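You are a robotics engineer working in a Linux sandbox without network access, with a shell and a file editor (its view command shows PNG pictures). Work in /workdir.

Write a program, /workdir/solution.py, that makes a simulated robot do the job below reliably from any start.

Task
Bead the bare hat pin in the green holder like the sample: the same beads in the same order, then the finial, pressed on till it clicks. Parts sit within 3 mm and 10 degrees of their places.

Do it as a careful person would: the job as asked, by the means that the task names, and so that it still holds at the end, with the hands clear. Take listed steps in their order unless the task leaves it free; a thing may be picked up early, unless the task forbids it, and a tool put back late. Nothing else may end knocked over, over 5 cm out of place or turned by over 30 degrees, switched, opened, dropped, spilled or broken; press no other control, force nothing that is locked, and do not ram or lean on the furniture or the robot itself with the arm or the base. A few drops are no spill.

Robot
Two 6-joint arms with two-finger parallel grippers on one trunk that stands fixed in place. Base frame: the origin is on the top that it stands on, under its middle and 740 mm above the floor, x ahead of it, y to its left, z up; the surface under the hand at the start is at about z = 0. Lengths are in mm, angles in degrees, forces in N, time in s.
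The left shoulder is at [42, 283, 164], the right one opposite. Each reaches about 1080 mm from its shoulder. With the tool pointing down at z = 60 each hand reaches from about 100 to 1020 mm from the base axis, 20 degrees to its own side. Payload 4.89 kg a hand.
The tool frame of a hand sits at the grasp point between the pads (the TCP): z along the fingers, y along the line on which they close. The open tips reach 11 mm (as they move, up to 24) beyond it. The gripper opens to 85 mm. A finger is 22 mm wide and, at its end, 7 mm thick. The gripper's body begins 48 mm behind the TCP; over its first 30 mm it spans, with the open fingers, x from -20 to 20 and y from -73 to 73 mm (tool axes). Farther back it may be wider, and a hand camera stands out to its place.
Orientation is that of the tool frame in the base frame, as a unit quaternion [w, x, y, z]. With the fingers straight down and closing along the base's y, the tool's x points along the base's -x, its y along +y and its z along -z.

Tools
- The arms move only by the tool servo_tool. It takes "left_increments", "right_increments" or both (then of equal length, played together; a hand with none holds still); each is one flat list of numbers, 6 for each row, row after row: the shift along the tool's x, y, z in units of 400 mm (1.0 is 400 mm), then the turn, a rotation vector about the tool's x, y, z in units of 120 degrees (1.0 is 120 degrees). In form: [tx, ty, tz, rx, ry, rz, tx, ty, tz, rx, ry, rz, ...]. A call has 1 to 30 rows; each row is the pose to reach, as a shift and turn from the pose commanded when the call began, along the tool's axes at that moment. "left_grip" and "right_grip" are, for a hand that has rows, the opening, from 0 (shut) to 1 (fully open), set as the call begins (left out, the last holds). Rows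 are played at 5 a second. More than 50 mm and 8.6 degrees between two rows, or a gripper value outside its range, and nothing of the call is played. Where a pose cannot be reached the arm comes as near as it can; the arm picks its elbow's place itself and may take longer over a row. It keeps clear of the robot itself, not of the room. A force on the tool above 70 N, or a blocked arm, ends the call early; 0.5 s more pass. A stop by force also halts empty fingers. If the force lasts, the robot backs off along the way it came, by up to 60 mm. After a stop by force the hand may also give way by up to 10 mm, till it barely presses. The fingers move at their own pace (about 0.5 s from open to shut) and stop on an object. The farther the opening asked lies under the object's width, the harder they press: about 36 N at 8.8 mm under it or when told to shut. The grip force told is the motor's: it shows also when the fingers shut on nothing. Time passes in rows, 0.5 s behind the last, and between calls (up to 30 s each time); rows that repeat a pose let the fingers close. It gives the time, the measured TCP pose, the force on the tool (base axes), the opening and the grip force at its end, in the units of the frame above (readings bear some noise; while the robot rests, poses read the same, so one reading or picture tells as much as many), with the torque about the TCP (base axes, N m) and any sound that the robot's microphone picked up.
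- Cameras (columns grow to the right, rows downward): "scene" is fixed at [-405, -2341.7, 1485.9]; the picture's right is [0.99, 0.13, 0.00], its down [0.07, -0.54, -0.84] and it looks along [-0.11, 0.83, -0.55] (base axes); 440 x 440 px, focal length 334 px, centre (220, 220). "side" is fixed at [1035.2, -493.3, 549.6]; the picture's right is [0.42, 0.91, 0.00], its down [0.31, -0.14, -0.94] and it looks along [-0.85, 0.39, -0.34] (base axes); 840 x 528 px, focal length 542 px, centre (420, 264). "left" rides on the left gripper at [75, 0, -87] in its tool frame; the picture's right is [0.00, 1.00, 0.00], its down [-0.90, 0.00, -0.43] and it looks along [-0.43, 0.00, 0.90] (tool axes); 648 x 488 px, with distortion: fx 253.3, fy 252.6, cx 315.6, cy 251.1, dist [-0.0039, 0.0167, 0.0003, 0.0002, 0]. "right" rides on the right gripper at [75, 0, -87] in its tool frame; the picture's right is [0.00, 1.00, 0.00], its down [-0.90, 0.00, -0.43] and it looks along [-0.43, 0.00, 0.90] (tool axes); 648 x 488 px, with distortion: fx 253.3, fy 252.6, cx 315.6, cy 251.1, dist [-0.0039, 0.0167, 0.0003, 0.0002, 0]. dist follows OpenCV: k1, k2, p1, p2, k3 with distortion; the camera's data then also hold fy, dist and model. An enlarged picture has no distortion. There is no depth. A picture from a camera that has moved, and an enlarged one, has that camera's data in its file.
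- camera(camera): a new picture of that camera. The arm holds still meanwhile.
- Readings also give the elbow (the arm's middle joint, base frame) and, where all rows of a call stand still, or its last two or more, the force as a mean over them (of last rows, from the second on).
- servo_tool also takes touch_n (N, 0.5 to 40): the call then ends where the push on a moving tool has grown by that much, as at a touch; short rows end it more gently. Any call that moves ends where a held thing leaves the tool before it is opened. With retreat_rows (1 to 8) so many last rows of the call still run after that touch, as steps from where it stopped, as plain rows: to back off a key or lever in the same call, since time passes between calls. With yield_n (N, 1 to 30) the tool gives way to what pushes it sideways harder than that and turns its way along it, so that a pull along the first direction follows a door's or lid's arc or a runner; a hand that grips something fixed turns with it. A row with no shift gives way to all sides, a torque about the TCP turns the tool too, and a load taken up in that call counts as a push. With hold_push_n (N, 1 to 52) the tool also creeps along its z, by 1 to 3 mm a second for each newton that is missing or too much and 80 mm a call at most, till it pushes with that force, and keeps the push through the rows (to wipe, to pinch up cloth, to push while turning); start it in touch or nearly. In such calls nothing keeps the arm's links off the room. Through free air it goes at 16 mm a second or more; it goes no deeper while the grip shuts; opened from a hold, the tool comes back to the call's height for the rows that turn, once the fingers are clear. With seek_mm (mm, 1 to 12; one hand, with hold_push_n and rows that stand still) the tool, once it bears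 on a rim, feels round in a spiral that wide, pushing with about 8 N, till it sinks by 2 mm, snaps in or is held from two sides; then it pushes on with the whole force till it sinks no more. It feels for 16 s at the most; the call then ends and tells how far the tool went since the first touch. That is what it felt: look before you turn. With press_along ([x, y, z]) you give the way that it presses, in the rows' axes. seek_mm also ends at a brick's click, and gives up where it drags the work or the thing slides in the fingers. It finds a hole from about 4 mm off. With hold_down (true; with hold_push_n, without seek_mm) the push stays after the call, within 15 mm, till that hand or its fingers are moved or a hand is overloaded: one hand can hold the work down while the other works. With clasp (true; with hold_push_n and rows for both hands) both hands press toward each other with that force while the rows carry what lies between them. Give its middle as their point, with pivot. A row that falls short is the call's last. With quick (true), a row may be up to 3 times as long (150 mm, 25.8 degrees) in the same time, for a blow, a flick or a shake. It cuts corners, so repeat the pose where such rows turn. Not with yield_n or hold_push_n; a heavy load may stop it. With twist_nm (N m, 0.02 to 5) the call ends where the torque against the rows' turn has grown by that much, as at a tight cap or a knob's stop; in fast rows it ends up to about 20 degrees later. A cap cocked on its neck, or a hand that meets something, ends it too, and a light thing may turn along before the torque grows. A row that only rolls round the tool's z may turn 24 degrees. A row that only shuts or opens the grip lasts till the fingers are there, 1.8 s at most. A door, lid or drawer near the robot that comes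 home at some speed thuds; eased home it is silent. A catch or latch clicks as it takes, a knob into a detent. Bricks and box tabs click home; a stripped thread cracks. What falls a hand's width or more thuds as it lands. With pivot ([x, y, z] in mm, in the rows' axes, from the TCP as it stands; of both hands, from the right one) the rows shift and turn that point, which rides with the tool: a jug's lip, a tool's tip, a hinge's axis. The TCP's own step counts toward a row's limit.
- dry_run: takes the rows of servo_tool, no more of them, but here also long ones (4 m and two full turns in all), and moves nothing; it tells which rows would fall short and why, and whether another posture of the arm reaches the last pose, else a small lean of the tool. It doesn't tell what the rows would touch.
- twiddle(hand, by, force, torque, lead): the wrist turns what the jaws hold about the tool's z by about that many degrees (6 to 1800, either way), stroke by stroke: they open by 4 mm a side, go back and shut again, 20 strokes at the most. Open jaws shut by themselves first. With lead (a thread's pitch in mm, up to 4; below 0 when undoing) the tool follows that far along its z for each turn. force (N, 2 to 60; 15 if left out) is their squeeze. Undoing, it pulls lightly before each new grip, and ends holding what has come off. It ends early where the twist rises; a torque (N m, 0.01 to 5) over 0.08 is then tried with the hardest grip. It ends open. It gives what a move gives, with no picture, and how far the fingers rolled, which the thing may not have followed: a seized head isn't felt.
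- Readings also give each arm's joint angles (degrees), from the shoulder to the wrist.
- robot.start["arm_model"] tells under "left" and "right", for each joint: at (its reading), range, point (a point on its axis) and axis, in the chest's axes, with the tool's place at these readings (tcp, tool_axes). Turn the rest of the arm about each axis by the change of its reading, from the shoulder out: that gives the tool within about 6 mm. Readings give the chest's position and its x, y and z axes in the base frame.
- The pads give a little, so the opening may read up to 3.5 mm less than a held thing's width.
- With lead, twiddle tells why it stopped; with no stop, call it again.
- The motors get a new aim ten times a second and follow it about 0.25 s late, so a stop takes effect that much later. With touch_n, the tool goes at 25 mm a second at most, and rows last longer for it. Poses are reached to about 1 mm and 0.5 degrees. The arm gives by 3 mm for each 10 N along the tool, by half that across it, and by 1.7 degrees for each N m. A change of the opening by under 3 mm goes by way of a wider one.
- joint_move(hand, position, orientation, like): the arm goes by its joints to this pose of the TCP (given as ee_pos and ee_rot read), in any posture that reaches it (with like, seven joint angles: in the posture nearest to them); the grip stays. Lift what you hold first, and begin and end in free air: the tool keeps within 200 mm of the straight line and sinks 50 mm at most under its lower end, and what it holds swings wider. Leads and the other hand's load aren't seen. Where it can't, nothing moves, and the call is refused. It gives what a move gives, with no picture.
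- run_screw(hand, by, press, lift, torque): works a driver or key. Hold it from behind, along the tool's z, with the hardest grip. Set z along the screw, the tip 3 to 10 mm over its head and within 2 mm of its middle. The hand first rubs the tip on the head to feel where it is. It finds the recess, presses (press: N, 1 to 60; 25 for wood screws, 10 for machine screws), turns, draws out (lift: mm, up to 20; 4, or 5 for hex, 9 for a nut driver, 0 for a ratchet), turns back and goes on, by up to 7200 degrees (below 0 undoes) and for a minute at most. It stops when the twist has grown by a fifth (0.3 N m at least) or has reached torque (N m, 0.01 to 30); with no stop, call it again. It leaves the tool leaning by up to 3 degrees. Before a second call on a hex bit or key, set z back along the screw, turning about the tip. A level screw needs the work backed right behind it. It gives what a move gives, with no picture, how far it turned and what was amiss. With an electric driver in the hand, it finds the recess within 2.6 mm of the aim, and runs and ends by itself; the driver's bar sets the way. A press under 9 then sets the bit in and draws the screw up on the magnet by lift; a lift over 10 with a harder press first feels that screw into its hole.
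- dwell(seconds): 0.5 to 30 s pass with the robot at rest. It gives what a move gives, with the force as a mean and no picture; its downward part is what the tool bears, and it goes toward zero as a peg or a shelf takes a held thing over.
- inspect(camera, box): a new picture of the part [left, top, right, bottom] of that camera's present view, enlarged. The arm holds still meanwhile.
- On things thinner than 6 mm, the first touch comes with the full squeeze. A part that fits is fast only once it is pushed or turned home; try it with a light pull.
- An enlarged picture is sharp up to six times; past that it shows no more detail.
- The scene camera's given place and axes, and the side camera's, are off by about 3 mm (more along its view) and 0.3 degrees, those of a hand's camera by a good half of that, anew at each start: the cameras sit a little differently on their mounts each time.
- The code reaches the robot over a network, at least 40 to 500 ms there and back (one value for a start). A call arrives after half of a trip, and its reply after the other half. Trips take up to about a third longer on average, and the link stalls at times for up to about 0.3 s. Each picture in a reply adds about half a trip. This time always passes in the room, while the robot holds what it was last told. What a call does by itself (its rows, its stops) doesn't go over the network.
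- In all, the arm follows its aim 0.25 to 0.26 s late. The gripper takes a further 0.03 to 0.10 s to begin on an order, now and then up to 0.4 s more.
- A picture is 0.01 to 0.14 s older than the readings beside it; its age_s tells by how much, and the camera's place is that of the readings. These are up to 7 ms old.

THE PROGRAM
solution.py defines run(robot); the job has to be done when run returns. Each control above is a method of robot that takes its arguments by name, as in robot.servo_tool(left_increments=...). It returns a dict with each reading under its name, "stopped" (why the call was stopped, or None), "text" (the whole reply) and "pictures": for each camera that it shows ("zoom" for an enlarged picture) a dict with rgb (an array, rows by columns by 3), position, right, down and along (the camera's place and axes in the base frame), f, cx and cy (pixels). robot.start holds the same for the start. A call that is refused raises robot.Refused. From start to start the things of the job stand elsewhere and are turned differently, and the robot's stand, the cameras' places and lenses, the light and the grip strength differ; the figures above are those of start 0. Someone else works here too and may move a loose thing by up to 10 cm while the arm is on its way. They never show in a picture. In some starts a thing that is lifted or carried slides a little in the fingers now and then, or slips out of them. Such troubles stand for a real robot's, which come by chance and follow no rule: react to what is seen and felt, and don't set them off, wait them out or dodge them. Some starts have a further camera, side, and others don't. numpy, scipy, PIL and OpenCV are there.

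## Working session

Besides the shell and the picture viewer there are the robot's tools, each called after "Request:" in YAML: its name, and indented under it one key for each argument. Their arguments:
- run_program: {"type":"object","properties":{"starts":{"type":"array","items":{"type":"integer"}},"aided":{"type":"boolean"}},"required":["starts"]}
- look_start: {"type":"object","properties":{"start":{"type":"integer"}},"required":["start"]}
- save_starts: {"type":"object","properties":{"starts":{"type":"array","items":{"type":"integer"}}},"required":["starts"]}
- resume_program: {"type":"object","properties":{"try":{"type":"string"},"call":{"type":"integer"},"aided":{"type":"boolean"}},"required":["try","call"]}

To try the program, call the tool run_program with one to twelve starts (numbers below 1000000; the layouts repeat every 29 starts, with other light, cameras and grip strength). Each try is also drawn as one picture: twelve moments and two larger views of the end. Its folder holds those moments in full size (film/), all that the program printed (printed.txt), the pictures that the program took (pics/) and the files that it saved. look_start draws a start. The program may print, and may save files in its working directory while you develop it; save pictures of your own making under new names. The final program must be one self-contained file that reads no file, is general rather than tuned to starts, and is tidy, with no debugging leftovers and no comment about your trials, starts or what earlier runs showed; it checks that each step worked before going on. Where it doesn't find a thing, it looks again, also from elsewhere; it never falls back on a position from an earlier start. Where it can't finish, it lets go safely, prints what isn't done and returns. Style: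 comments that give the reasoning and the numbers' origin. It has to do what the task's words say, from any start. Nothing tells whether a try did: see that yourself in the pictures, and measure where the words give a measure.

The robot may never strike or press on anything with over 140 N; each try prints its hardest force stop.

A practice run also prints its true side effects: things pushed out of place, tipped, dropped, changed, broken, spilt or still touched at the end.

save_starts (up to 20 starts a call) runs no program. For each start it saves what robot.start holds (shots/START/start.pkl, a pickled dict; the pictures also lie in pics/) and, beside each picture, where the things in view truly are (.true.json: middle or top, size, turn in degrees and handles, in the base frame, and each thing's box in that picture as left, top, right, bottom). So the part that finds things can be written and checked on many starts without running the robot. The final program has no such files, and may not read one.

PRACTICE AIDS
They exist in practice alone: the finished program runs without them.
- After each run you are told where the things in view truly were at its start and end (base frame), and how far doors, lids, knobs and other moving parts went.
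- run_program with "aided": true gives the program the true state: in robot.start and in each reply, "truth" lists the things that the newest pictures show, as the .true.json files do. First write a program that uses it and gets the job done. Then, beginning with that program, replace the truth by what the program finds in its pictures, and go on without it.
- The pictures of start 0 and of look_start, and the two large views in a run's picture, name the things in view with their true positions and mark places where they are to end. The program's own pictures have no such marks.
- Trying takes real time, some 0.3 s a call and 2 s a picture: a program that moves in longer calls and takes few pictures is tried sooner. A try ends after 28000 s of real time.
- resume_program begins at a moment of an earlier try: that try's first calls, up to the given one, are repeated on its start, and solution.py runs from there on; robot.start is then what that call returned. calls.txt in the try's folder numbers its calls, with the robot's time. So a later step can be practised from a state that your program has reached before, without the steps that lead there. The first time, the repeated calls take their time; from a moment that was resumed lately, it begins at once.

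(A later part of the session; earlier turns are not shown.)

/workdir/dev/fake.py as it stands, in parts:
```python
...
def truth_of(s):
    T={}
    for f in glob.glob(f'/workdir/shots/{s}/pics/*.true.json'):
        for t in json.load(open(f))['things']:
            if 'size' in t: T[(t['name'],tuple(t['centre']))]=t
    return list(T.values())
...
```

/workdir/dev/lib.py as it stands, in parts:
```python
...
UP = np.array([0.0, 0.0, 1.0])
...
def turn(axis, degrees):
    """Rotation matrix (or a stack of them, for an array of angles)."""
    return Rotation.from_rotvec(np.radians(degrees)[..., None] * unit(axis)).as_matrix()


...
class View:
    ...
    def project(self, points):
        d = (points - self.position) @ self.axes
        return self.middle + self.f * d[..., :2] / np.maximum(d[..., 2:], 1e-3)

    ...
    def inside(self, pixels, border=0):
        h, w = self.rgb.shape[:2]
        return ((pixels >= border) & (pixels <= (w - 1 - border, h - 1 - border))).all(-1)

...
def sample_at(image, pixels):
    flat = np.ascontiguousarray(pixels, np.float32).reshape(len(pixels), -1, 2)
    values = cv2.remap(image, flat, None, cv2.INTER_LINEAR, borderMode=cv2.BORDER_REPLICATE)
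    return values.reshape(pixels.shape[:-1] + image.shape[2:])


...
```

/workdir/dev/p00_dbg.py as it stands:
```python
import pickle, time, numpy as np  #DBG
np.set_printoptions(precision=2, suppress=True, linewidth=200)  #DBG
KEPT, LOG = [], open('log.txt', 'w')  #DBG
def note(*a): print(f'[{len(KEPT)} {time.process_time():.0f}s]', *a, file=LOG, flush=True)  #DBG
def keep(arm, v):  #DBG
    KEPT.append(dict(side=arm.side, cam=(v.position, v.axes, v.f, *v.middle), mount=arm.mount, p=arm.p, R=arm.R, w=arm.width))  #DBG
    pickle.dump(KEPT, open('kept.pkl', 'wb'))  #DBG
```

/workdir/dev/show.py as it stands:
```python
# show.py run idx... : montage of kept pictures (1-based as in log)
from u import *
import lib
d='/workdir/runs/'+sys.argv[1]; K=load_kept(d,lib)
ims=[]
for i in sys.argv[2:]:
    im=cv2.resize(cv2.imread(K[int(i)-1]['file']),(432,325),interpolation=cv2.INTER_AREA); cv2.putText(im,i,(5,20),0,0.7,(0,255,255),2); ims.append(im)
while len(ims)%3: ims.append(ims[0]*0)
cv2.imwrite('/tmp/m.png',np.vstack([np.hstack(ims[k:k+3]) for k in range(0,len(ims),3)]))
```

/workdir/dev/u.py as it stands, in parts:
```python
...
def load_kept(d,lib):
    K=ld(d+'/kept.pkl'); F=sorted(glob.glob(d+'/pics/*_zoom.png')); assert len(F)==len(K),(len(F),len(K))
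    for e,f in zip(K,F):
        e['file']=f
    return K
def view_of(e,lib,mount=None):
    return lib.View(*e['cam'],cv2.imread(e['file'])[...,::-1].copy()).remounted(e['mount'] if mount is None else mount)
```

```bash
cd /workdir; grep 'slab\|card' runs/021_start67/log.txt | cut -c1-150; echo; sed -n '/measure purple/,/lowered True/p' runs/021_start61/log.txt | grep -v 'play \|  tip\|slab\|spot\|on pin' | cut -c1-180; echo; grep -v 'play \|  tip\|slab\|on pin\|confirm\|gripped\|in hand\|spot [twprbo]' runs/021_start78/log.txt | cut -c1-150
```

```text
[24 17s]    slab (90, 60, 8) [300.2 -60.1   4. ] 90 0.35
[24 22s]    slab (110, 60, 40) [ 293.3  -500.43   20.  ] 0 0.32
[32 28s]    slab (90, 60, 8) [300.13 -59.83   4.  ] 90 0.35
[32 34s]    slab (110, 60, 40) [ 298.35 -500.37   20.  ] 0 0.27
[32 35s]    slab (110, 60, 40) [ 413.76 -217.92   20.  ] 112 0.24
[33 35s]    card [ 413.76 -217.92   20.  ] [(np.float64(0.39), 112), (np.float64(0.9), 292)]
[33 40s]    slab (170, 120, 10) [367.3  167.68   5.  ] 82 0.74
[33 40s]    slab (170, 120, 10) [ 291.26 -256.59    5.  ] 90 0.62

[42 56s]    measure purple faceted bead 1 [113.48 201.75  16.1 ] 1 [0.82 0.89 0.87]
[43 58s]    measure purple faceted bead 2 [112.9  200.88  17.77] 1 [0.81 0.87 0.93]
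[43 59s] grasp right purple faceted bead 0.35 z [ 0.  0. -1.] y [-0.98  0.2   0.  ] at [ 0.    0.   18.42] 29.1
[44 59s]    confirm [0.36 0.14 0.  ] [0.85 0.84] 0.94
[44 59s]    gripped 19.1 [ 0.03 -0.02  0.81] [-0.4  0.2 -0.3]
[44 59s] TROUBLE the purple faceted bead is stuck on its board
[45 60s]    measure purple faceted bead 1 [115.04 201.15  17.41] 1 [0.81 0.89 0.94]
[46 62s]    measure purple faceted bead 2 [115.05 201.09  17.54] 2 [0.78 0.88 0.95]
[46 62s] grasp right purple faceted bead 0.39 z [ 0.  0. -1.] y [-0.98  0.2   0.  ] at [ 0.    0.   18.42] 29.1
[47 63s]    confirm [0.06 0.1  0.  ] [0.85 0.85] 0.93
[47 63s]    gripped 19.1 [0.49 0.01 0.04] [0.1 1.  0.1]
[47 63s] TROUBLE the purple faceted bead is stuck on its board
[48 64s]    measure purple faceted bead 1 [119.16 198.46  16.32] 2 [0.82 0.9  0.93]
[49 66s]    measure purple faceted bead 2 [119.19 198.16  16.87] 1 [0.8  0.88 0.94]
[49 66s] grasp right purple faceted bead 0.44 z [ 0.  0. -1.] y [ 0.23 -0.97  0.  ] at [-3.    0.   18.42] 29.1
[50 66s]    confirm [ 0.09 -0.05  0.  ] [0.79 0.85] 0.89
[50 66s]    gripped 19.3 [0.5  0.   0.11] [-0.1 -0.6  0.3]
[50 67s] TROUBLE the purple faceted bead is stuck on its board
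[51 68s]    measure purple faceted bead 1 [119.49 195.45  16.37] 2 [0.81 0.9  0.96]
[52 70s]    measure purple faceted bead 2 [119.82 195.26  17.  ] 1 [0.8  0.87 0.85]
[52 70s] grasp right purple faceted bead 0.58 z [ 0.  0. -1.] y [ 0.49 -0.87  0.  ] at [ 0.    0.   18.42] 29.1
[53 70s]    confirm [ 0.   -0.16  0.  ] [0.8  0.86] 0.94
[53 70s]    gripped 19.1 [-0.22  0.7  -0.13] [-0.3  0.7  0.1]
[54 71s]    in hand [-0.52 -0.13 -2.32] free [-1.87 -0.15 -0.56] tilt 0.6 edges 0.76 tip [0.32 0.28 0.  ] 0.86 lowest 161.5
[54 71s]    lowered True [  0.51   0.44 -31.78] of 32.5 [-0.3 -0.5  1.6] 19.1

[9 12s]    card [501.77 -35.73  20.  ] [(np.float64(0.33), 117), (np.float64(0.89), 297)]
[17 19s] calibrated [-0.14 -0.5   1.41  0.04 -0.06 -0.01 -1.53 -0.06 -0.42] [0.06 0.11 0.02 0.15 0.09 0.13 0.14 0.05]
[17 24s]    spot gold wheel bead [(0.52, [250.0, -84.0, 7.0]), (0.52, [308.0, -260.0, 22.0]), (0.28, [211.0, -264.0, 7.0])]
[17 34s]    spot finial [(0.7, [420.0, -424.0, 12.0]), (0.37, [310.0, -138.0, 11.0]), (0.25, [213.0, -259.0, 11.0])]
[18 35s] sample ['gold wheel bead', 'teal barrel bead', 'white round bead', 'pink cube bead', 'purple faceted bead', 'gold wheel bead']
[19 35s] sample ['gold wheel bead', 'teal barrel bead', 'white round bead', 'pink cube bead', 'purple faceted bead', 'gold wheel bead']
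[20 36s]    measure gold wheel bead 1 [249.68 -83.74   5.66] 1 [0.77 0.84 0.91]
[21 38s]    measure gold wheel bead 2 [249.73 -83.26   4.92] 1 [0.78 0.9  0.63]
[21 39s] grasp right gold wheel bead 0.83 z [ 0.  0. -1.] y [-1.    0.01  0.  ] at [ 0.    0.   20.48] 27.4
[23 40s]    lowered True [  0.94   0.55 -66.66] of 68.0 [-0.9  0.7 -0.3] 17.3
[25 41s]    measure teal barrel bead 1 [ 209.53 -277.17   10.55] 0 [0.87 0.8  0.98]
[26 42s]    measure teal barrel bead 2 [ 209.36 -276.79    9.75] 0 [0.91 0.83 0.8 ]
[26 43s] grasp right teal barrel bead 0.28 z [-0.06 -0.25 -0.97] y [-0.97  0.25  0.  ] at [-3.   0.  17.5] 26.9
[28 44s]    lowered True [ -0.2    0.33 -80.61] of 80.0 [-0.1 -0.4  0.2] 16.4
[30 45s]    measure white round bead 1 [398.32 114.05   9.29] 1 [0.76 0.79 0.96]
[31 46s]    measure white round bead 2 [398.29 114.35   8.84] 1 [0.75 0.83 0.97]
[31 46s] grasp right white round bead 0.12 z [ 0.  0. -1.] y [ 0.01 -1.    0.  ] at [ 0.    0.   16.38] 30.1
[33 47s]    lowered True [  0.35   0.51 -66.74] of 66.5 [-1.  -0.5  0.2] 19.7
[35 49s]    measure pink cube bead 1 [ 515.19 -145.72    8.38] 1 [0.76 0.77 0.96]
[36 52s]    measure pink cube bead 2 [ 515.16 -144.96    7.15] 0 [0.8  0.81 0.92]
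[36 53s] grasp right pink cube bead 0.29 z [ 0.  0. -1.] y [-0.95 -0.31  0.  ] at [ 0.    0.   18.52] 26.0
[38 54s]    lowered True [ -0.5   -0.36 -48.7 ] of 48.5 [-0.4  0.3  0.9] 16.2
[40 55s]    measure purple faceted bead 1 [169.83 144.01   6.76] 1 [0.76 0.73 1.  ]
[41 57s]    measure purple faceted bead 2 [169.53 144.17   6.7 ] 0 [0.76 0.82 0.98]
[41 58s] grasp right purple faceted bead 0.29 z [ 0.  0. -1.] y [ 0.77 -0.64  0.  ] at [ 0.    0.   18.42] 29.1
[43 59s]    lowered True [ -0.18   0.67 -33.01] of 32.5 [ 0.   1.  -0.5] 19.4
[45 60s]    measure gold wheel bead 1 [ 207.45 -262.5     9.58] 60 [0.03 0.   0.  ]
[46 61s]    measure gold wheel bead 1 [ 310.1  -260.33   21.04] 60 [0.39 0.12 0.96]
[47 63s]    measure gold wheel bead 2 [ 309.21 -259.36   17.43] 29 [0.34 0.39 0.97]
[50 65s]    spot gold wheel bead [(0.6, [310.0, -260.0, 19.0]), (0.13, [132.0, -376.0, 7.0]), (0.07, [139.0, -394.0, 11.0])]
[58 71s]    spot gold wheel bead [(0.51, [309.0, -261.0, 21.0]), (0.39, [315.0, -124.0, 7.0]), (0.25, [418.0, -429.0, 7.0])]
[59 75s]    measure gold wheel bead 1 [ 322.83 -127.53    8.99] 76 [0.37 0.   0.87]
[60 77s]    measure gold wheel bead 1 [ 28.06 326.96  15.35] 74 [0.1  0.   0.67]
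[61 78s]    measure gold wheel bead 1 [186.89 172.07   7.56] 65 [0.2 0.  0. ]
[62 81s]    measure gold wheel bead 1 [ 128.84 -371.03    8.32] 60 [0.35 0.   0.72]
[70 84s] calibrated [-0.79 -1.77 -1.25  0.1  -0.03  0.07  0.28  0.26 -0.35] [0.16 0.06 0.03 0.14 0.16 0.08 0.12 0.23]
[78 88s]    spot gold wheel bead [(0.51, [311.0, -264.0, 13.0]), (0.35, [314.0, -121.0, 7.0]), (0.26, [417.0, -426.0, 7.0])]
[79 92s]    measure gold wheel bead 1 [ 321.26 -125.15    9.63] 74 [0.31 0.   0.59]
[80 93s]    measure gold wheel bead 1 [ 418.19 -426.54    6.5 ] 2 [0.73 0.88 0.94]
[81 94s]    measure gold wheel bead 2 [ 418.45 -427.87    4.52] 1 [0.79 0.9  0.93]
[81 96s] grasp left gold wheel bead 1.7 z [-0.21 -0.16 -0.97] y [-0.6  0.8  0. ] at [-5.5   0.   22.18] 27.4
[83 97s]    lowered True [ -0.43  -0.38 -17.86] of 18.5 [-0.4  0.4  0.3] 17.2
[85 98s]    measure finial 1 [ 413.53 -420.78   11.87] 45 [0.02 0.   1.  ]
[86 99s]    measure finial 1 [ 311.03 -136.7    12.47] 1 [0.75 0.   1.  ]
[87 101s]    measure finial 2 [ 311.77 -136.73   11.09] 1 [0.64 0.   1.  ]
[87 101s] grasp left finial 0.54 z [ 0.  0. -1.] y [-0.26  0.97  0.  ] at [ 0.    0.   14.49] 27.0
[89 102s]    lowered True [ 0.29  0.49 -6.78] of 8.5 [ 0.8 -0.4  0.4] 16.4
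[91 103s] END ['gold wheel bead', 'teal barrel bead', 'white round bead', 'pink cube bead', 'purple faceted bead', 'gold wheel bead', 'finial']
```

```bash
cd /workdir; sed -n '/^\[53 /,/^\[55 /p;/^\[77 /,/^\[78 /p' runs/021_start66/log.txt | cut -c1-230; cd dev; python3 show.py 021_start66 51 52 53 54 59 64 76 77 84
```

```text
[53 72s]    in hand [0.8  0.16 0.05] free [ 1.29  0.2  -0.67] tilt 1.3 edges 0.76 tip [-0.08 -0.58  0.  ] 0.89 lowest 191.5
[53 72s]       play right 5 miss [-0.32  0.39 -0.45] [ 0.15 -0.16  0.06] force [-0.4  0.1  0.2]   
[53 72s]       play right 10 miss [ 0.18 -0.31 -0.25] [ 0.15 -0.16  0.06] force [1.4 0.3 0.1]   
[53 72s]       play right 11 miss [ 0.68 -0.31  6.85] [ 0.11 -0.23  0.02] force [0.3 0.3 3.3] stopped in row 6 (right hand): the force on the tool changed by as much as was asked; the commanded pose now lies on the row's line, as 
[53 72s]       play right 12 miss [ 0.28 -0.11  9.65] [-0.1  -0.32  0.02] force [-0.2  0.1  5.9] stopped in row 8 (right hand): the force on the tool changed by as much as was asked; the commanded pose now lies on the row's line, 
[53 72s]    lowered False [ 0.28 -0.11 -6.85] of 8.5 [-0.2  0.1  5.9] 16.9
[53 72s]       play right 4 miss [-0.03  0.1  -1.05] [-0.07 -0.24  0.05] force [ 0.  -0.3 -0.3]   
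[53 72s]       play right 5 miss [ 0.12 -0.13 -0.51] [0.1  0.07 0.23] force [0.1 0.5 0.2]   
[54 72s]    in hand [-0.17  0.02 -0.04] free [ 0.03  0.03 -0.33] tilt 1.2 edges 0.89 tip [-0.24 -0.56  0.  ] 0.91 lowest 191.5
[54 72s]       play right 3 miss [ 0.55  0.37 -0.38] [0.13 0.15 0.25] force [-0.3 -0.1 -0.5]   
[54 72s]       play right 10 miss [ 0.15  0.17 -0.18] [0.13 0.14 0.25] force [-0.2 -0.8  0.8]   
[54 72s]       play right 11 miss [ 0.15 -0.03  8.12] [0.09 0.06 0.21] force [ 0.5 -0.2  2.4] stopped in row 4 (right hand): the force on the tool changed by as much as was asked; the commanded pose now lies on the row's line, as 
[54 72s]       play right 14 miss [-0.05 -0.23 10.82] [-0.23 -0.5   0.29] force [ 0.1 -0.9  5.2] stopped in row 8 (right hand): the force on the tool changed by as much as was asked; the commanded pose now lies on the row's line, 
[54 72s]    lowered False [-0.05 -0.23 -5.68] of 8.5 [ 0.1 -0.9  5.2] 16.9
[54 72s]       play right 4 miss [-0.26 -0.33 -0.88] [0.05 0.17 0.31] force [0.5 0.2 0.6]   
[54 73s]       play right 5 miss [ 0.31 -0.05 -0.87] [-0.04  0.09 -0.12] force [-0.2  0.5  0.3]   
[55 73s]    in hand [-0.08  0.03  0.08] free [-0.86  0.04  1.25] tilt 2.7 edges 0.85 tip [-0.3  -0.61  0.  ] 0.89 lowest 191.5
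[77 90s]    in hand [-0.26  0.1  -0.05] free [ 0.28  0.14 -0.96] tilt 0.8 edges 0.88 tip [-0.56 -0.03  0.  ] 0.92 lowest 191.5
[77 90s]       play left 3 miss [-0.1   0.13  0.85] [ 0.17 -0.02 -0.04] force [0.5 0.4 0.2]   
[77 90s]       play left 11 miss [-0.3   0.23  3.85] [ 0.02 -0.08 -0.04] force [-0.1 -0.6  2.5] stopped in row 8 (left hand): the force on the tool changed by as much as was asked; the commanded pose now lies on the row's line, as
[77 90s]    lowered False [-0.3   0.23 -1.15] of 8.5 [-0.1 -0.6  2.5] 16.3
[77 90s]       play left 3 miss [-0.6   0.13 -0.05] [ 0.17 -0.02 -0.04] force [0.3 0.5 0.6]   
[77 90s]       play left 5 miss [ 0.1   0.78 -0.18] [ 0.03  0.04 -0.23] force [-0.2 -0.7  0.5]   
[78 90s]    in hand [-0.01  0.03 -0.04] free [ 0.41  0.05 -0.74] tilt 0.2 edges 0.89 tip [-0.24  0.02  0.  ] 0.93 lowest 191.5
```

View /tmp/m.png

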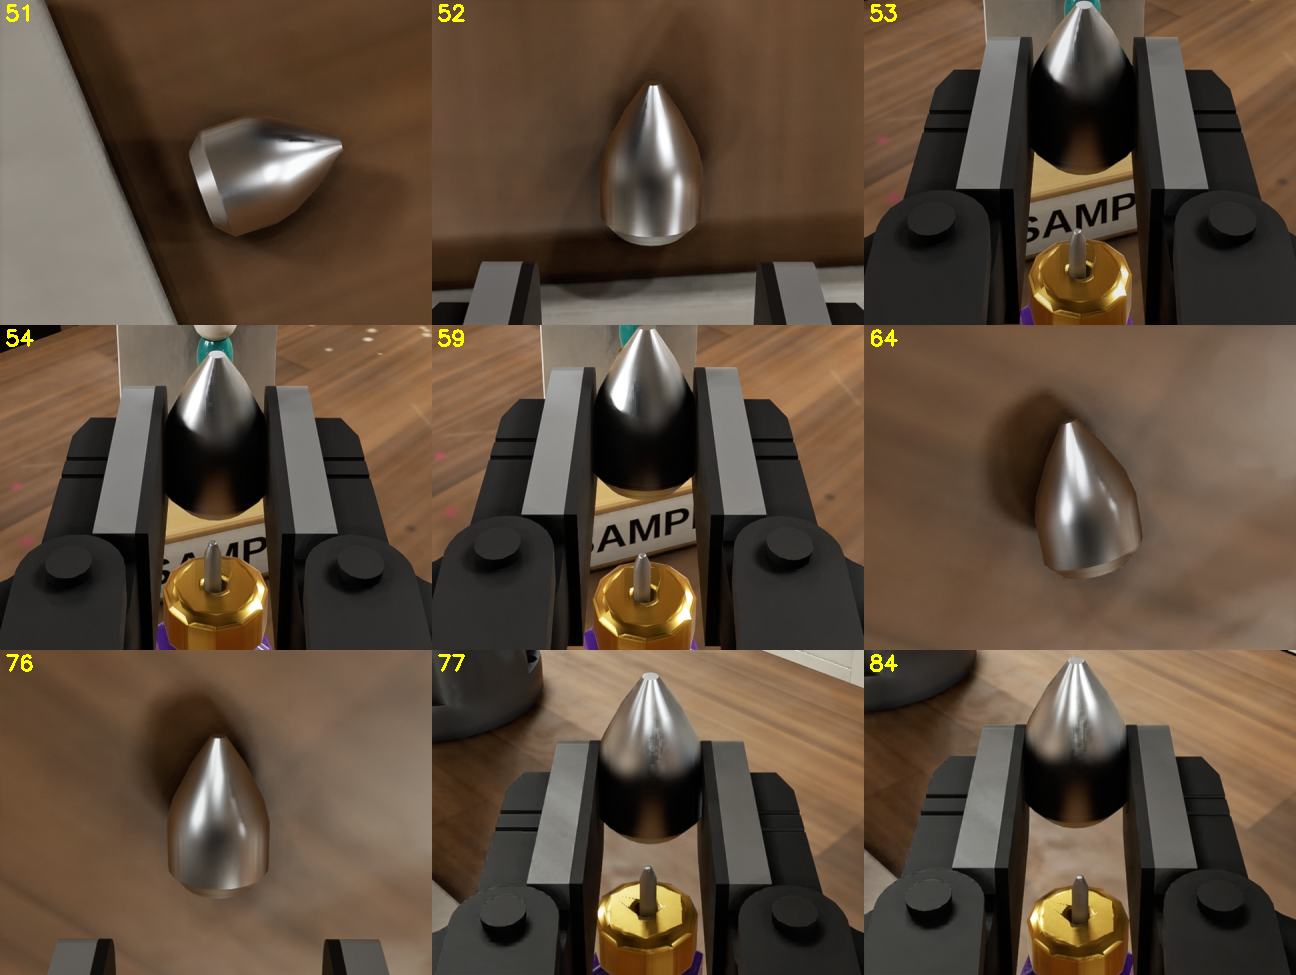

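```bash
cd /workdir; sed -n '/^\[31 /,/^\[35 /p' runs/021_start69/log.txt | cut -c1-200 | head -32;  sed -n '/^\[44 /,/^\[45 /p' runs/021_start69/log.txt | cut -c1-200 | head; cd dev; python3 show.py 021_start67 1 2 3 4 6 8; cp /tmp/m.png /tmp/m1.png; python3 show.py 021_start78 1 51 71; python3 -c "
import cv2,numpy as np
cv2.imwrite('/tmp/m.png',np.vstack([cv2.imread('/tmp/m1.png'),cv2.imread('/tmp/m.png')]))"
```

```text
[31 47s]    measure white round bead 2 [ 226.74 -143.3     8.84] 0 [0.8  0.85 0.97]
[31 48s]       play right 4 miss [ 0.72 -0.58 -0.72] [0.13 0.02 0.03] force [ 0.6 -0.4 -0.1]   
[31 49s]       play right 4 miss [ 0.72 -0.58 -0.72] [0.13 0.02 0.03] force [-0.1 -0.6 -0.3]   
[31 50s]       play right 28 miss [-1.18  1.44  0.52] [-0.3   0.21 -0.  ] force [ 0.2 -0.5 -0.3]   
[31 50s]       play right 10 miss [ 1.16 -0.8   0.28] [ 0.06 -0.15 -0.1 ] force [ 0.3 -0.2  0.5]   
[31 50s] grasp right white round bead 0.12 z [ 0.  0. -1.] y [-0.71 -0.71  0.  ] at [ 0.    0.   16.38] 30.1
[32 50s]    confirm [0.01 0.09 0.  ] [0.8  0.88] 0.96
[32 50s]       play right 14 miss [-0.75  0.21 -0.22] [ 0.06 -0.14  0.01] force [ 0.6 -1.   0.5]   
[32 50s]       play right 4 miss [-0.72  0.19 -0.21] [ 0.06 -0.14  0.01] force [ 0.5 -0.1  0.2]   
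[32 50s]    gripped 20.0 [-0.75  0.21 -0.22] [ 0.5 -0.1  0.2]
[32 50s]       play right 4 miss [-0.32 -0.01 -0.51] [ 0.06 -0.14  0.01] force [0.5 0.3 0. ]   
[32 50s]       play right 6 miss [ 0.26 -0.9   0.78] [0.04 0.12 0.01] force [-0.7 -0.3  0.8]   
[32 56s] TROUBLE the white round bead cannot be brought over the pin as it is held
[32 56s]       play right 5 miss [-0.33 -0.67  0.83] [0.04 0.11 0.01] force [-0.1  1.2 -0.1]   
[32 56s]       play right 15 miss [-0.43  0.13  2.53] [0.05 0.1  0.01] force [-0.2 -0.2  0.3] stopped in row 14 (right hand): the force on the tool changed by as much as was asked; the commanded pose 
[32 56s]    put down [ 220.   -140.      9.31] [-0.43  0.13 -0.47]
[32 56s]       play right 4 miss [-0.33  0.24 -0.1 ] [0.05 0.1  0.01] force [-0.4  0.3  0.7]   
[32 56s]       play right 7 miss [0.87 0.63 0.53] [0.05 0.1  0.01] force [-0.1  0.9 -1. ]   
[32 56s]       play right 8 miss [0.65 0.93 0.94] [-0.08 -0.11 -0.22] force [-1.2 -0.1 -0.6]   
[33 57s]    measure white round bead 1 [ 219.88 -140.46   10.37] 1 [0.81 0.81 0.96]
[33 57s]       play right 11 miss [-1.13  1.94 -0.12] [ 0.07  0.26 -0.16] force [-0.2 -0.1 -0.1]   
[34 57s]    measure white round bead 2 [ 219.77 -139.56    9.02] 0 [0.79 0.86 0.96]
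[34 58s]       play right 4 miss [-1.    1.76 -0.13] [ 0.22  0.29 -0.14] force [ 0.3 -0.3 -0.2]   
[34 58s]       play right 25 miss [ 0.23 -0.94  0.4 ] [-0.1  -0.06  0.19] force [ 0.8  0.1 -0.4]   
[34 58s] grasp right white round bead 0.11 z [ 0.  0. -1.] y [-0.87  0.5   0.  ] at [ 0.    0.   16.38] 30.1
[35 58s]    confirm [ 0.16 -0.06  0.  ] [0.83 0.88] 0.94
[44 74s]    measure purple faceted bead 2 [190.76 -87.99   6.94] 1 [0.75 0.82 0.93]
[44 74s]       play right 4 miss [-0.17 -0.25  1.25] [ 0.11  0.06 -0.13] force [-0.1 -0.8  0.4]   
[44 74s]       play right 17 miss [-1.06  0.39 -0.76] [ 0.28  0.16 -0.16] force [-0.9 -0.9  0.4]   
[44 74s] grasp right purple faceted bead 0.32 z [ 0.  0. -1.] y [-0.51 -0.86  0.  ] at [ 0.    0.   18.42] 29.1
[45 74s]    confirm [-0.16  0.33  0.  ] [0.8  0.89] 0.94
```

View /tmp/m.png

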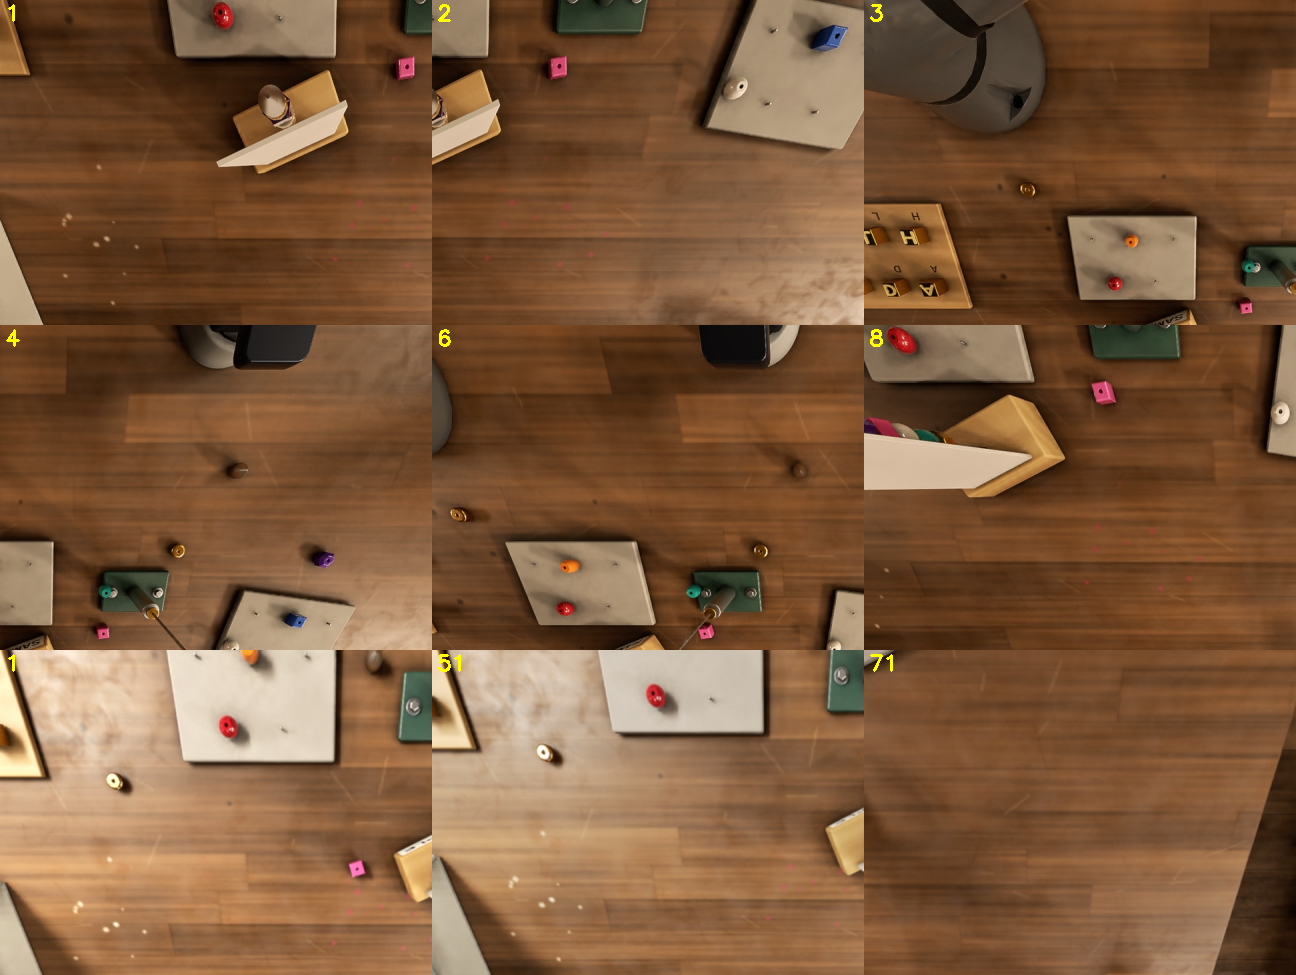

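```bash
cd /workdir/dev; cat > rec.py <<'E'
from fake import *
import re
def runs(pat='0{14,15,21}'):
    out=[]
    for d in sorted(glob.glob('/workdir/runs/*_start*')):
        n,s=map(int,re.match(r'.*/(\d+)_start(\d+)',d).groups())
        if n in (14,15) or n>=21:
            try: K=load_kept(d,lib)
            except Exception: continue
            if len(K)>17: out.append((n,s,d,K))
    return out
def thing(s,name):
    return [t for t in truth_of(s%29) if t['name']==name]
E
cat > ev_col.py <<'E'
from rec import *
from lib import *
for n,s,d,K in runs():
    V=[view_of(e,lib) for e in K[:8]]
    o=f'{n} {s}'
    for name,size,pts in (('bare hat pin',8,[(x,y) for x in(-20,20) for y in (-22,22)]),('sample hat pin',40,[(x,y) for x in(-40,40) for y in (-15,5)])):
        t=thing(s,name)[0]
        P=np.array([np.r_[t['centre'][:2],size]+turn(UP,float(t['yaw']))@[x,y,0] for x,y in pts])
        C=np.vstack([sample_at(cv2.GaussianBlur(v.rgb,(0,0),2),v.project(P))[v.inside(v.project(P),5)] for v in V if v.inside(v.project(P),5).any()])
        H=cv2.cvtColor(C[None].astype(np.float32)/255,cv2.COLOR_RGB2HSV)[0]
        o+=f'   | h {np.percentile(H[:,0],[20,50,80]).round()} s {np.percentile(H[:,1],[20,50,80])} v {np.median(H[:,2]):.2f}'
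    print(o)
E
OMP_NUM_THREADS=1 python3 ev_col.py
```

```text
14 0   | h [166. 168. 170.] s [0.27 0.31 0.33] v 0.29   | h [ 36.  42. 207.] s [0.25 0.4  0.47] v 0.61
14 1   | h [124. 133. 138.] s [0.2  0.24 0.27] v 0.34   | h [35. 37. 38.] s [0.45 0.47 0.53] v 0.78
14 4   | h [115. 165. 168.] s [0.24 0.32 0.33] v 0.35   | h [41. 42. 43.] s [0.3  0.35 0.41] v 0.76
15 31   | h [105. 153. 156.] s [0.22 0.26 0.29] v 0.41   | h [37. 38. 40.] s [0.38 0.4  0.46] v 0.89
15 32   | h [157. 159. 161.] s [0.24 0.25 0.28] v 0.41   | h [34. 35. 36.] s [0.34 0.36 0.42] v 0.88Traceback (most recent call last):
  File "/workdir/dev/ev_col.py", line 7, in <module>
    t=thing(s,name)[0]
      ~~~~~~~~~~~~~^^^
IndexError: list index out of range
```

```bash
cd /workdir; ls; ls dev; wc -l dev/p*.py; cat build.sh
```

```text
build.sh
dev
mont.py
pics
runs
shots
solution.py
start0
tools_truth.py
base.py
cal.pkl
cal_old.py
e1.py
e2.py
e3.py
e4.py
e5.py
e6.py
ed.py
ev_cal.py
ev_col.py
ev_hold.py
ev_lean.py
ev_near.py
ev_room.py
ev_tip.py
fake.py
lib.py
mkexp.py
p00_dbg.py
p0_head.py
p1_arm.py
p2_vision.py
p3_parts.py
p4_room.py
p5_grasp.py
p6_job.py
rec.py
show.py
u.py
x_hold.py
x_pry.py
    7 dev/p00_dbg.py
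   72 dev/p0_head.py
  425 dev/p1_arm.py
  191 dev/p2_vision.py
  228 dev/p3_parts.py
  178 dev/p4_room.py
  136 dev/p5_grasp.py
  517 dev/p6_job.py
 1754 total
#!/bin/sh
# dev build (with notes): solution.py ; "final" strips the #DBG lines
cd /workdir
(cat dev/p[0-9]_*.py; echo 'def note(*a):'; echo '    if VERBOSE: print(*a)'; echo 'def keep(*a): pass'; echo 'VERBOSE=False') > dev/lib.py
if [ "$1" = final ]; then cat dev/p[0-9]_*.py | grep -v '#DBG' > solution.py
else cat dev/p00_dbg.py dev/p[0-9]_*.py > solution.py; fi
```

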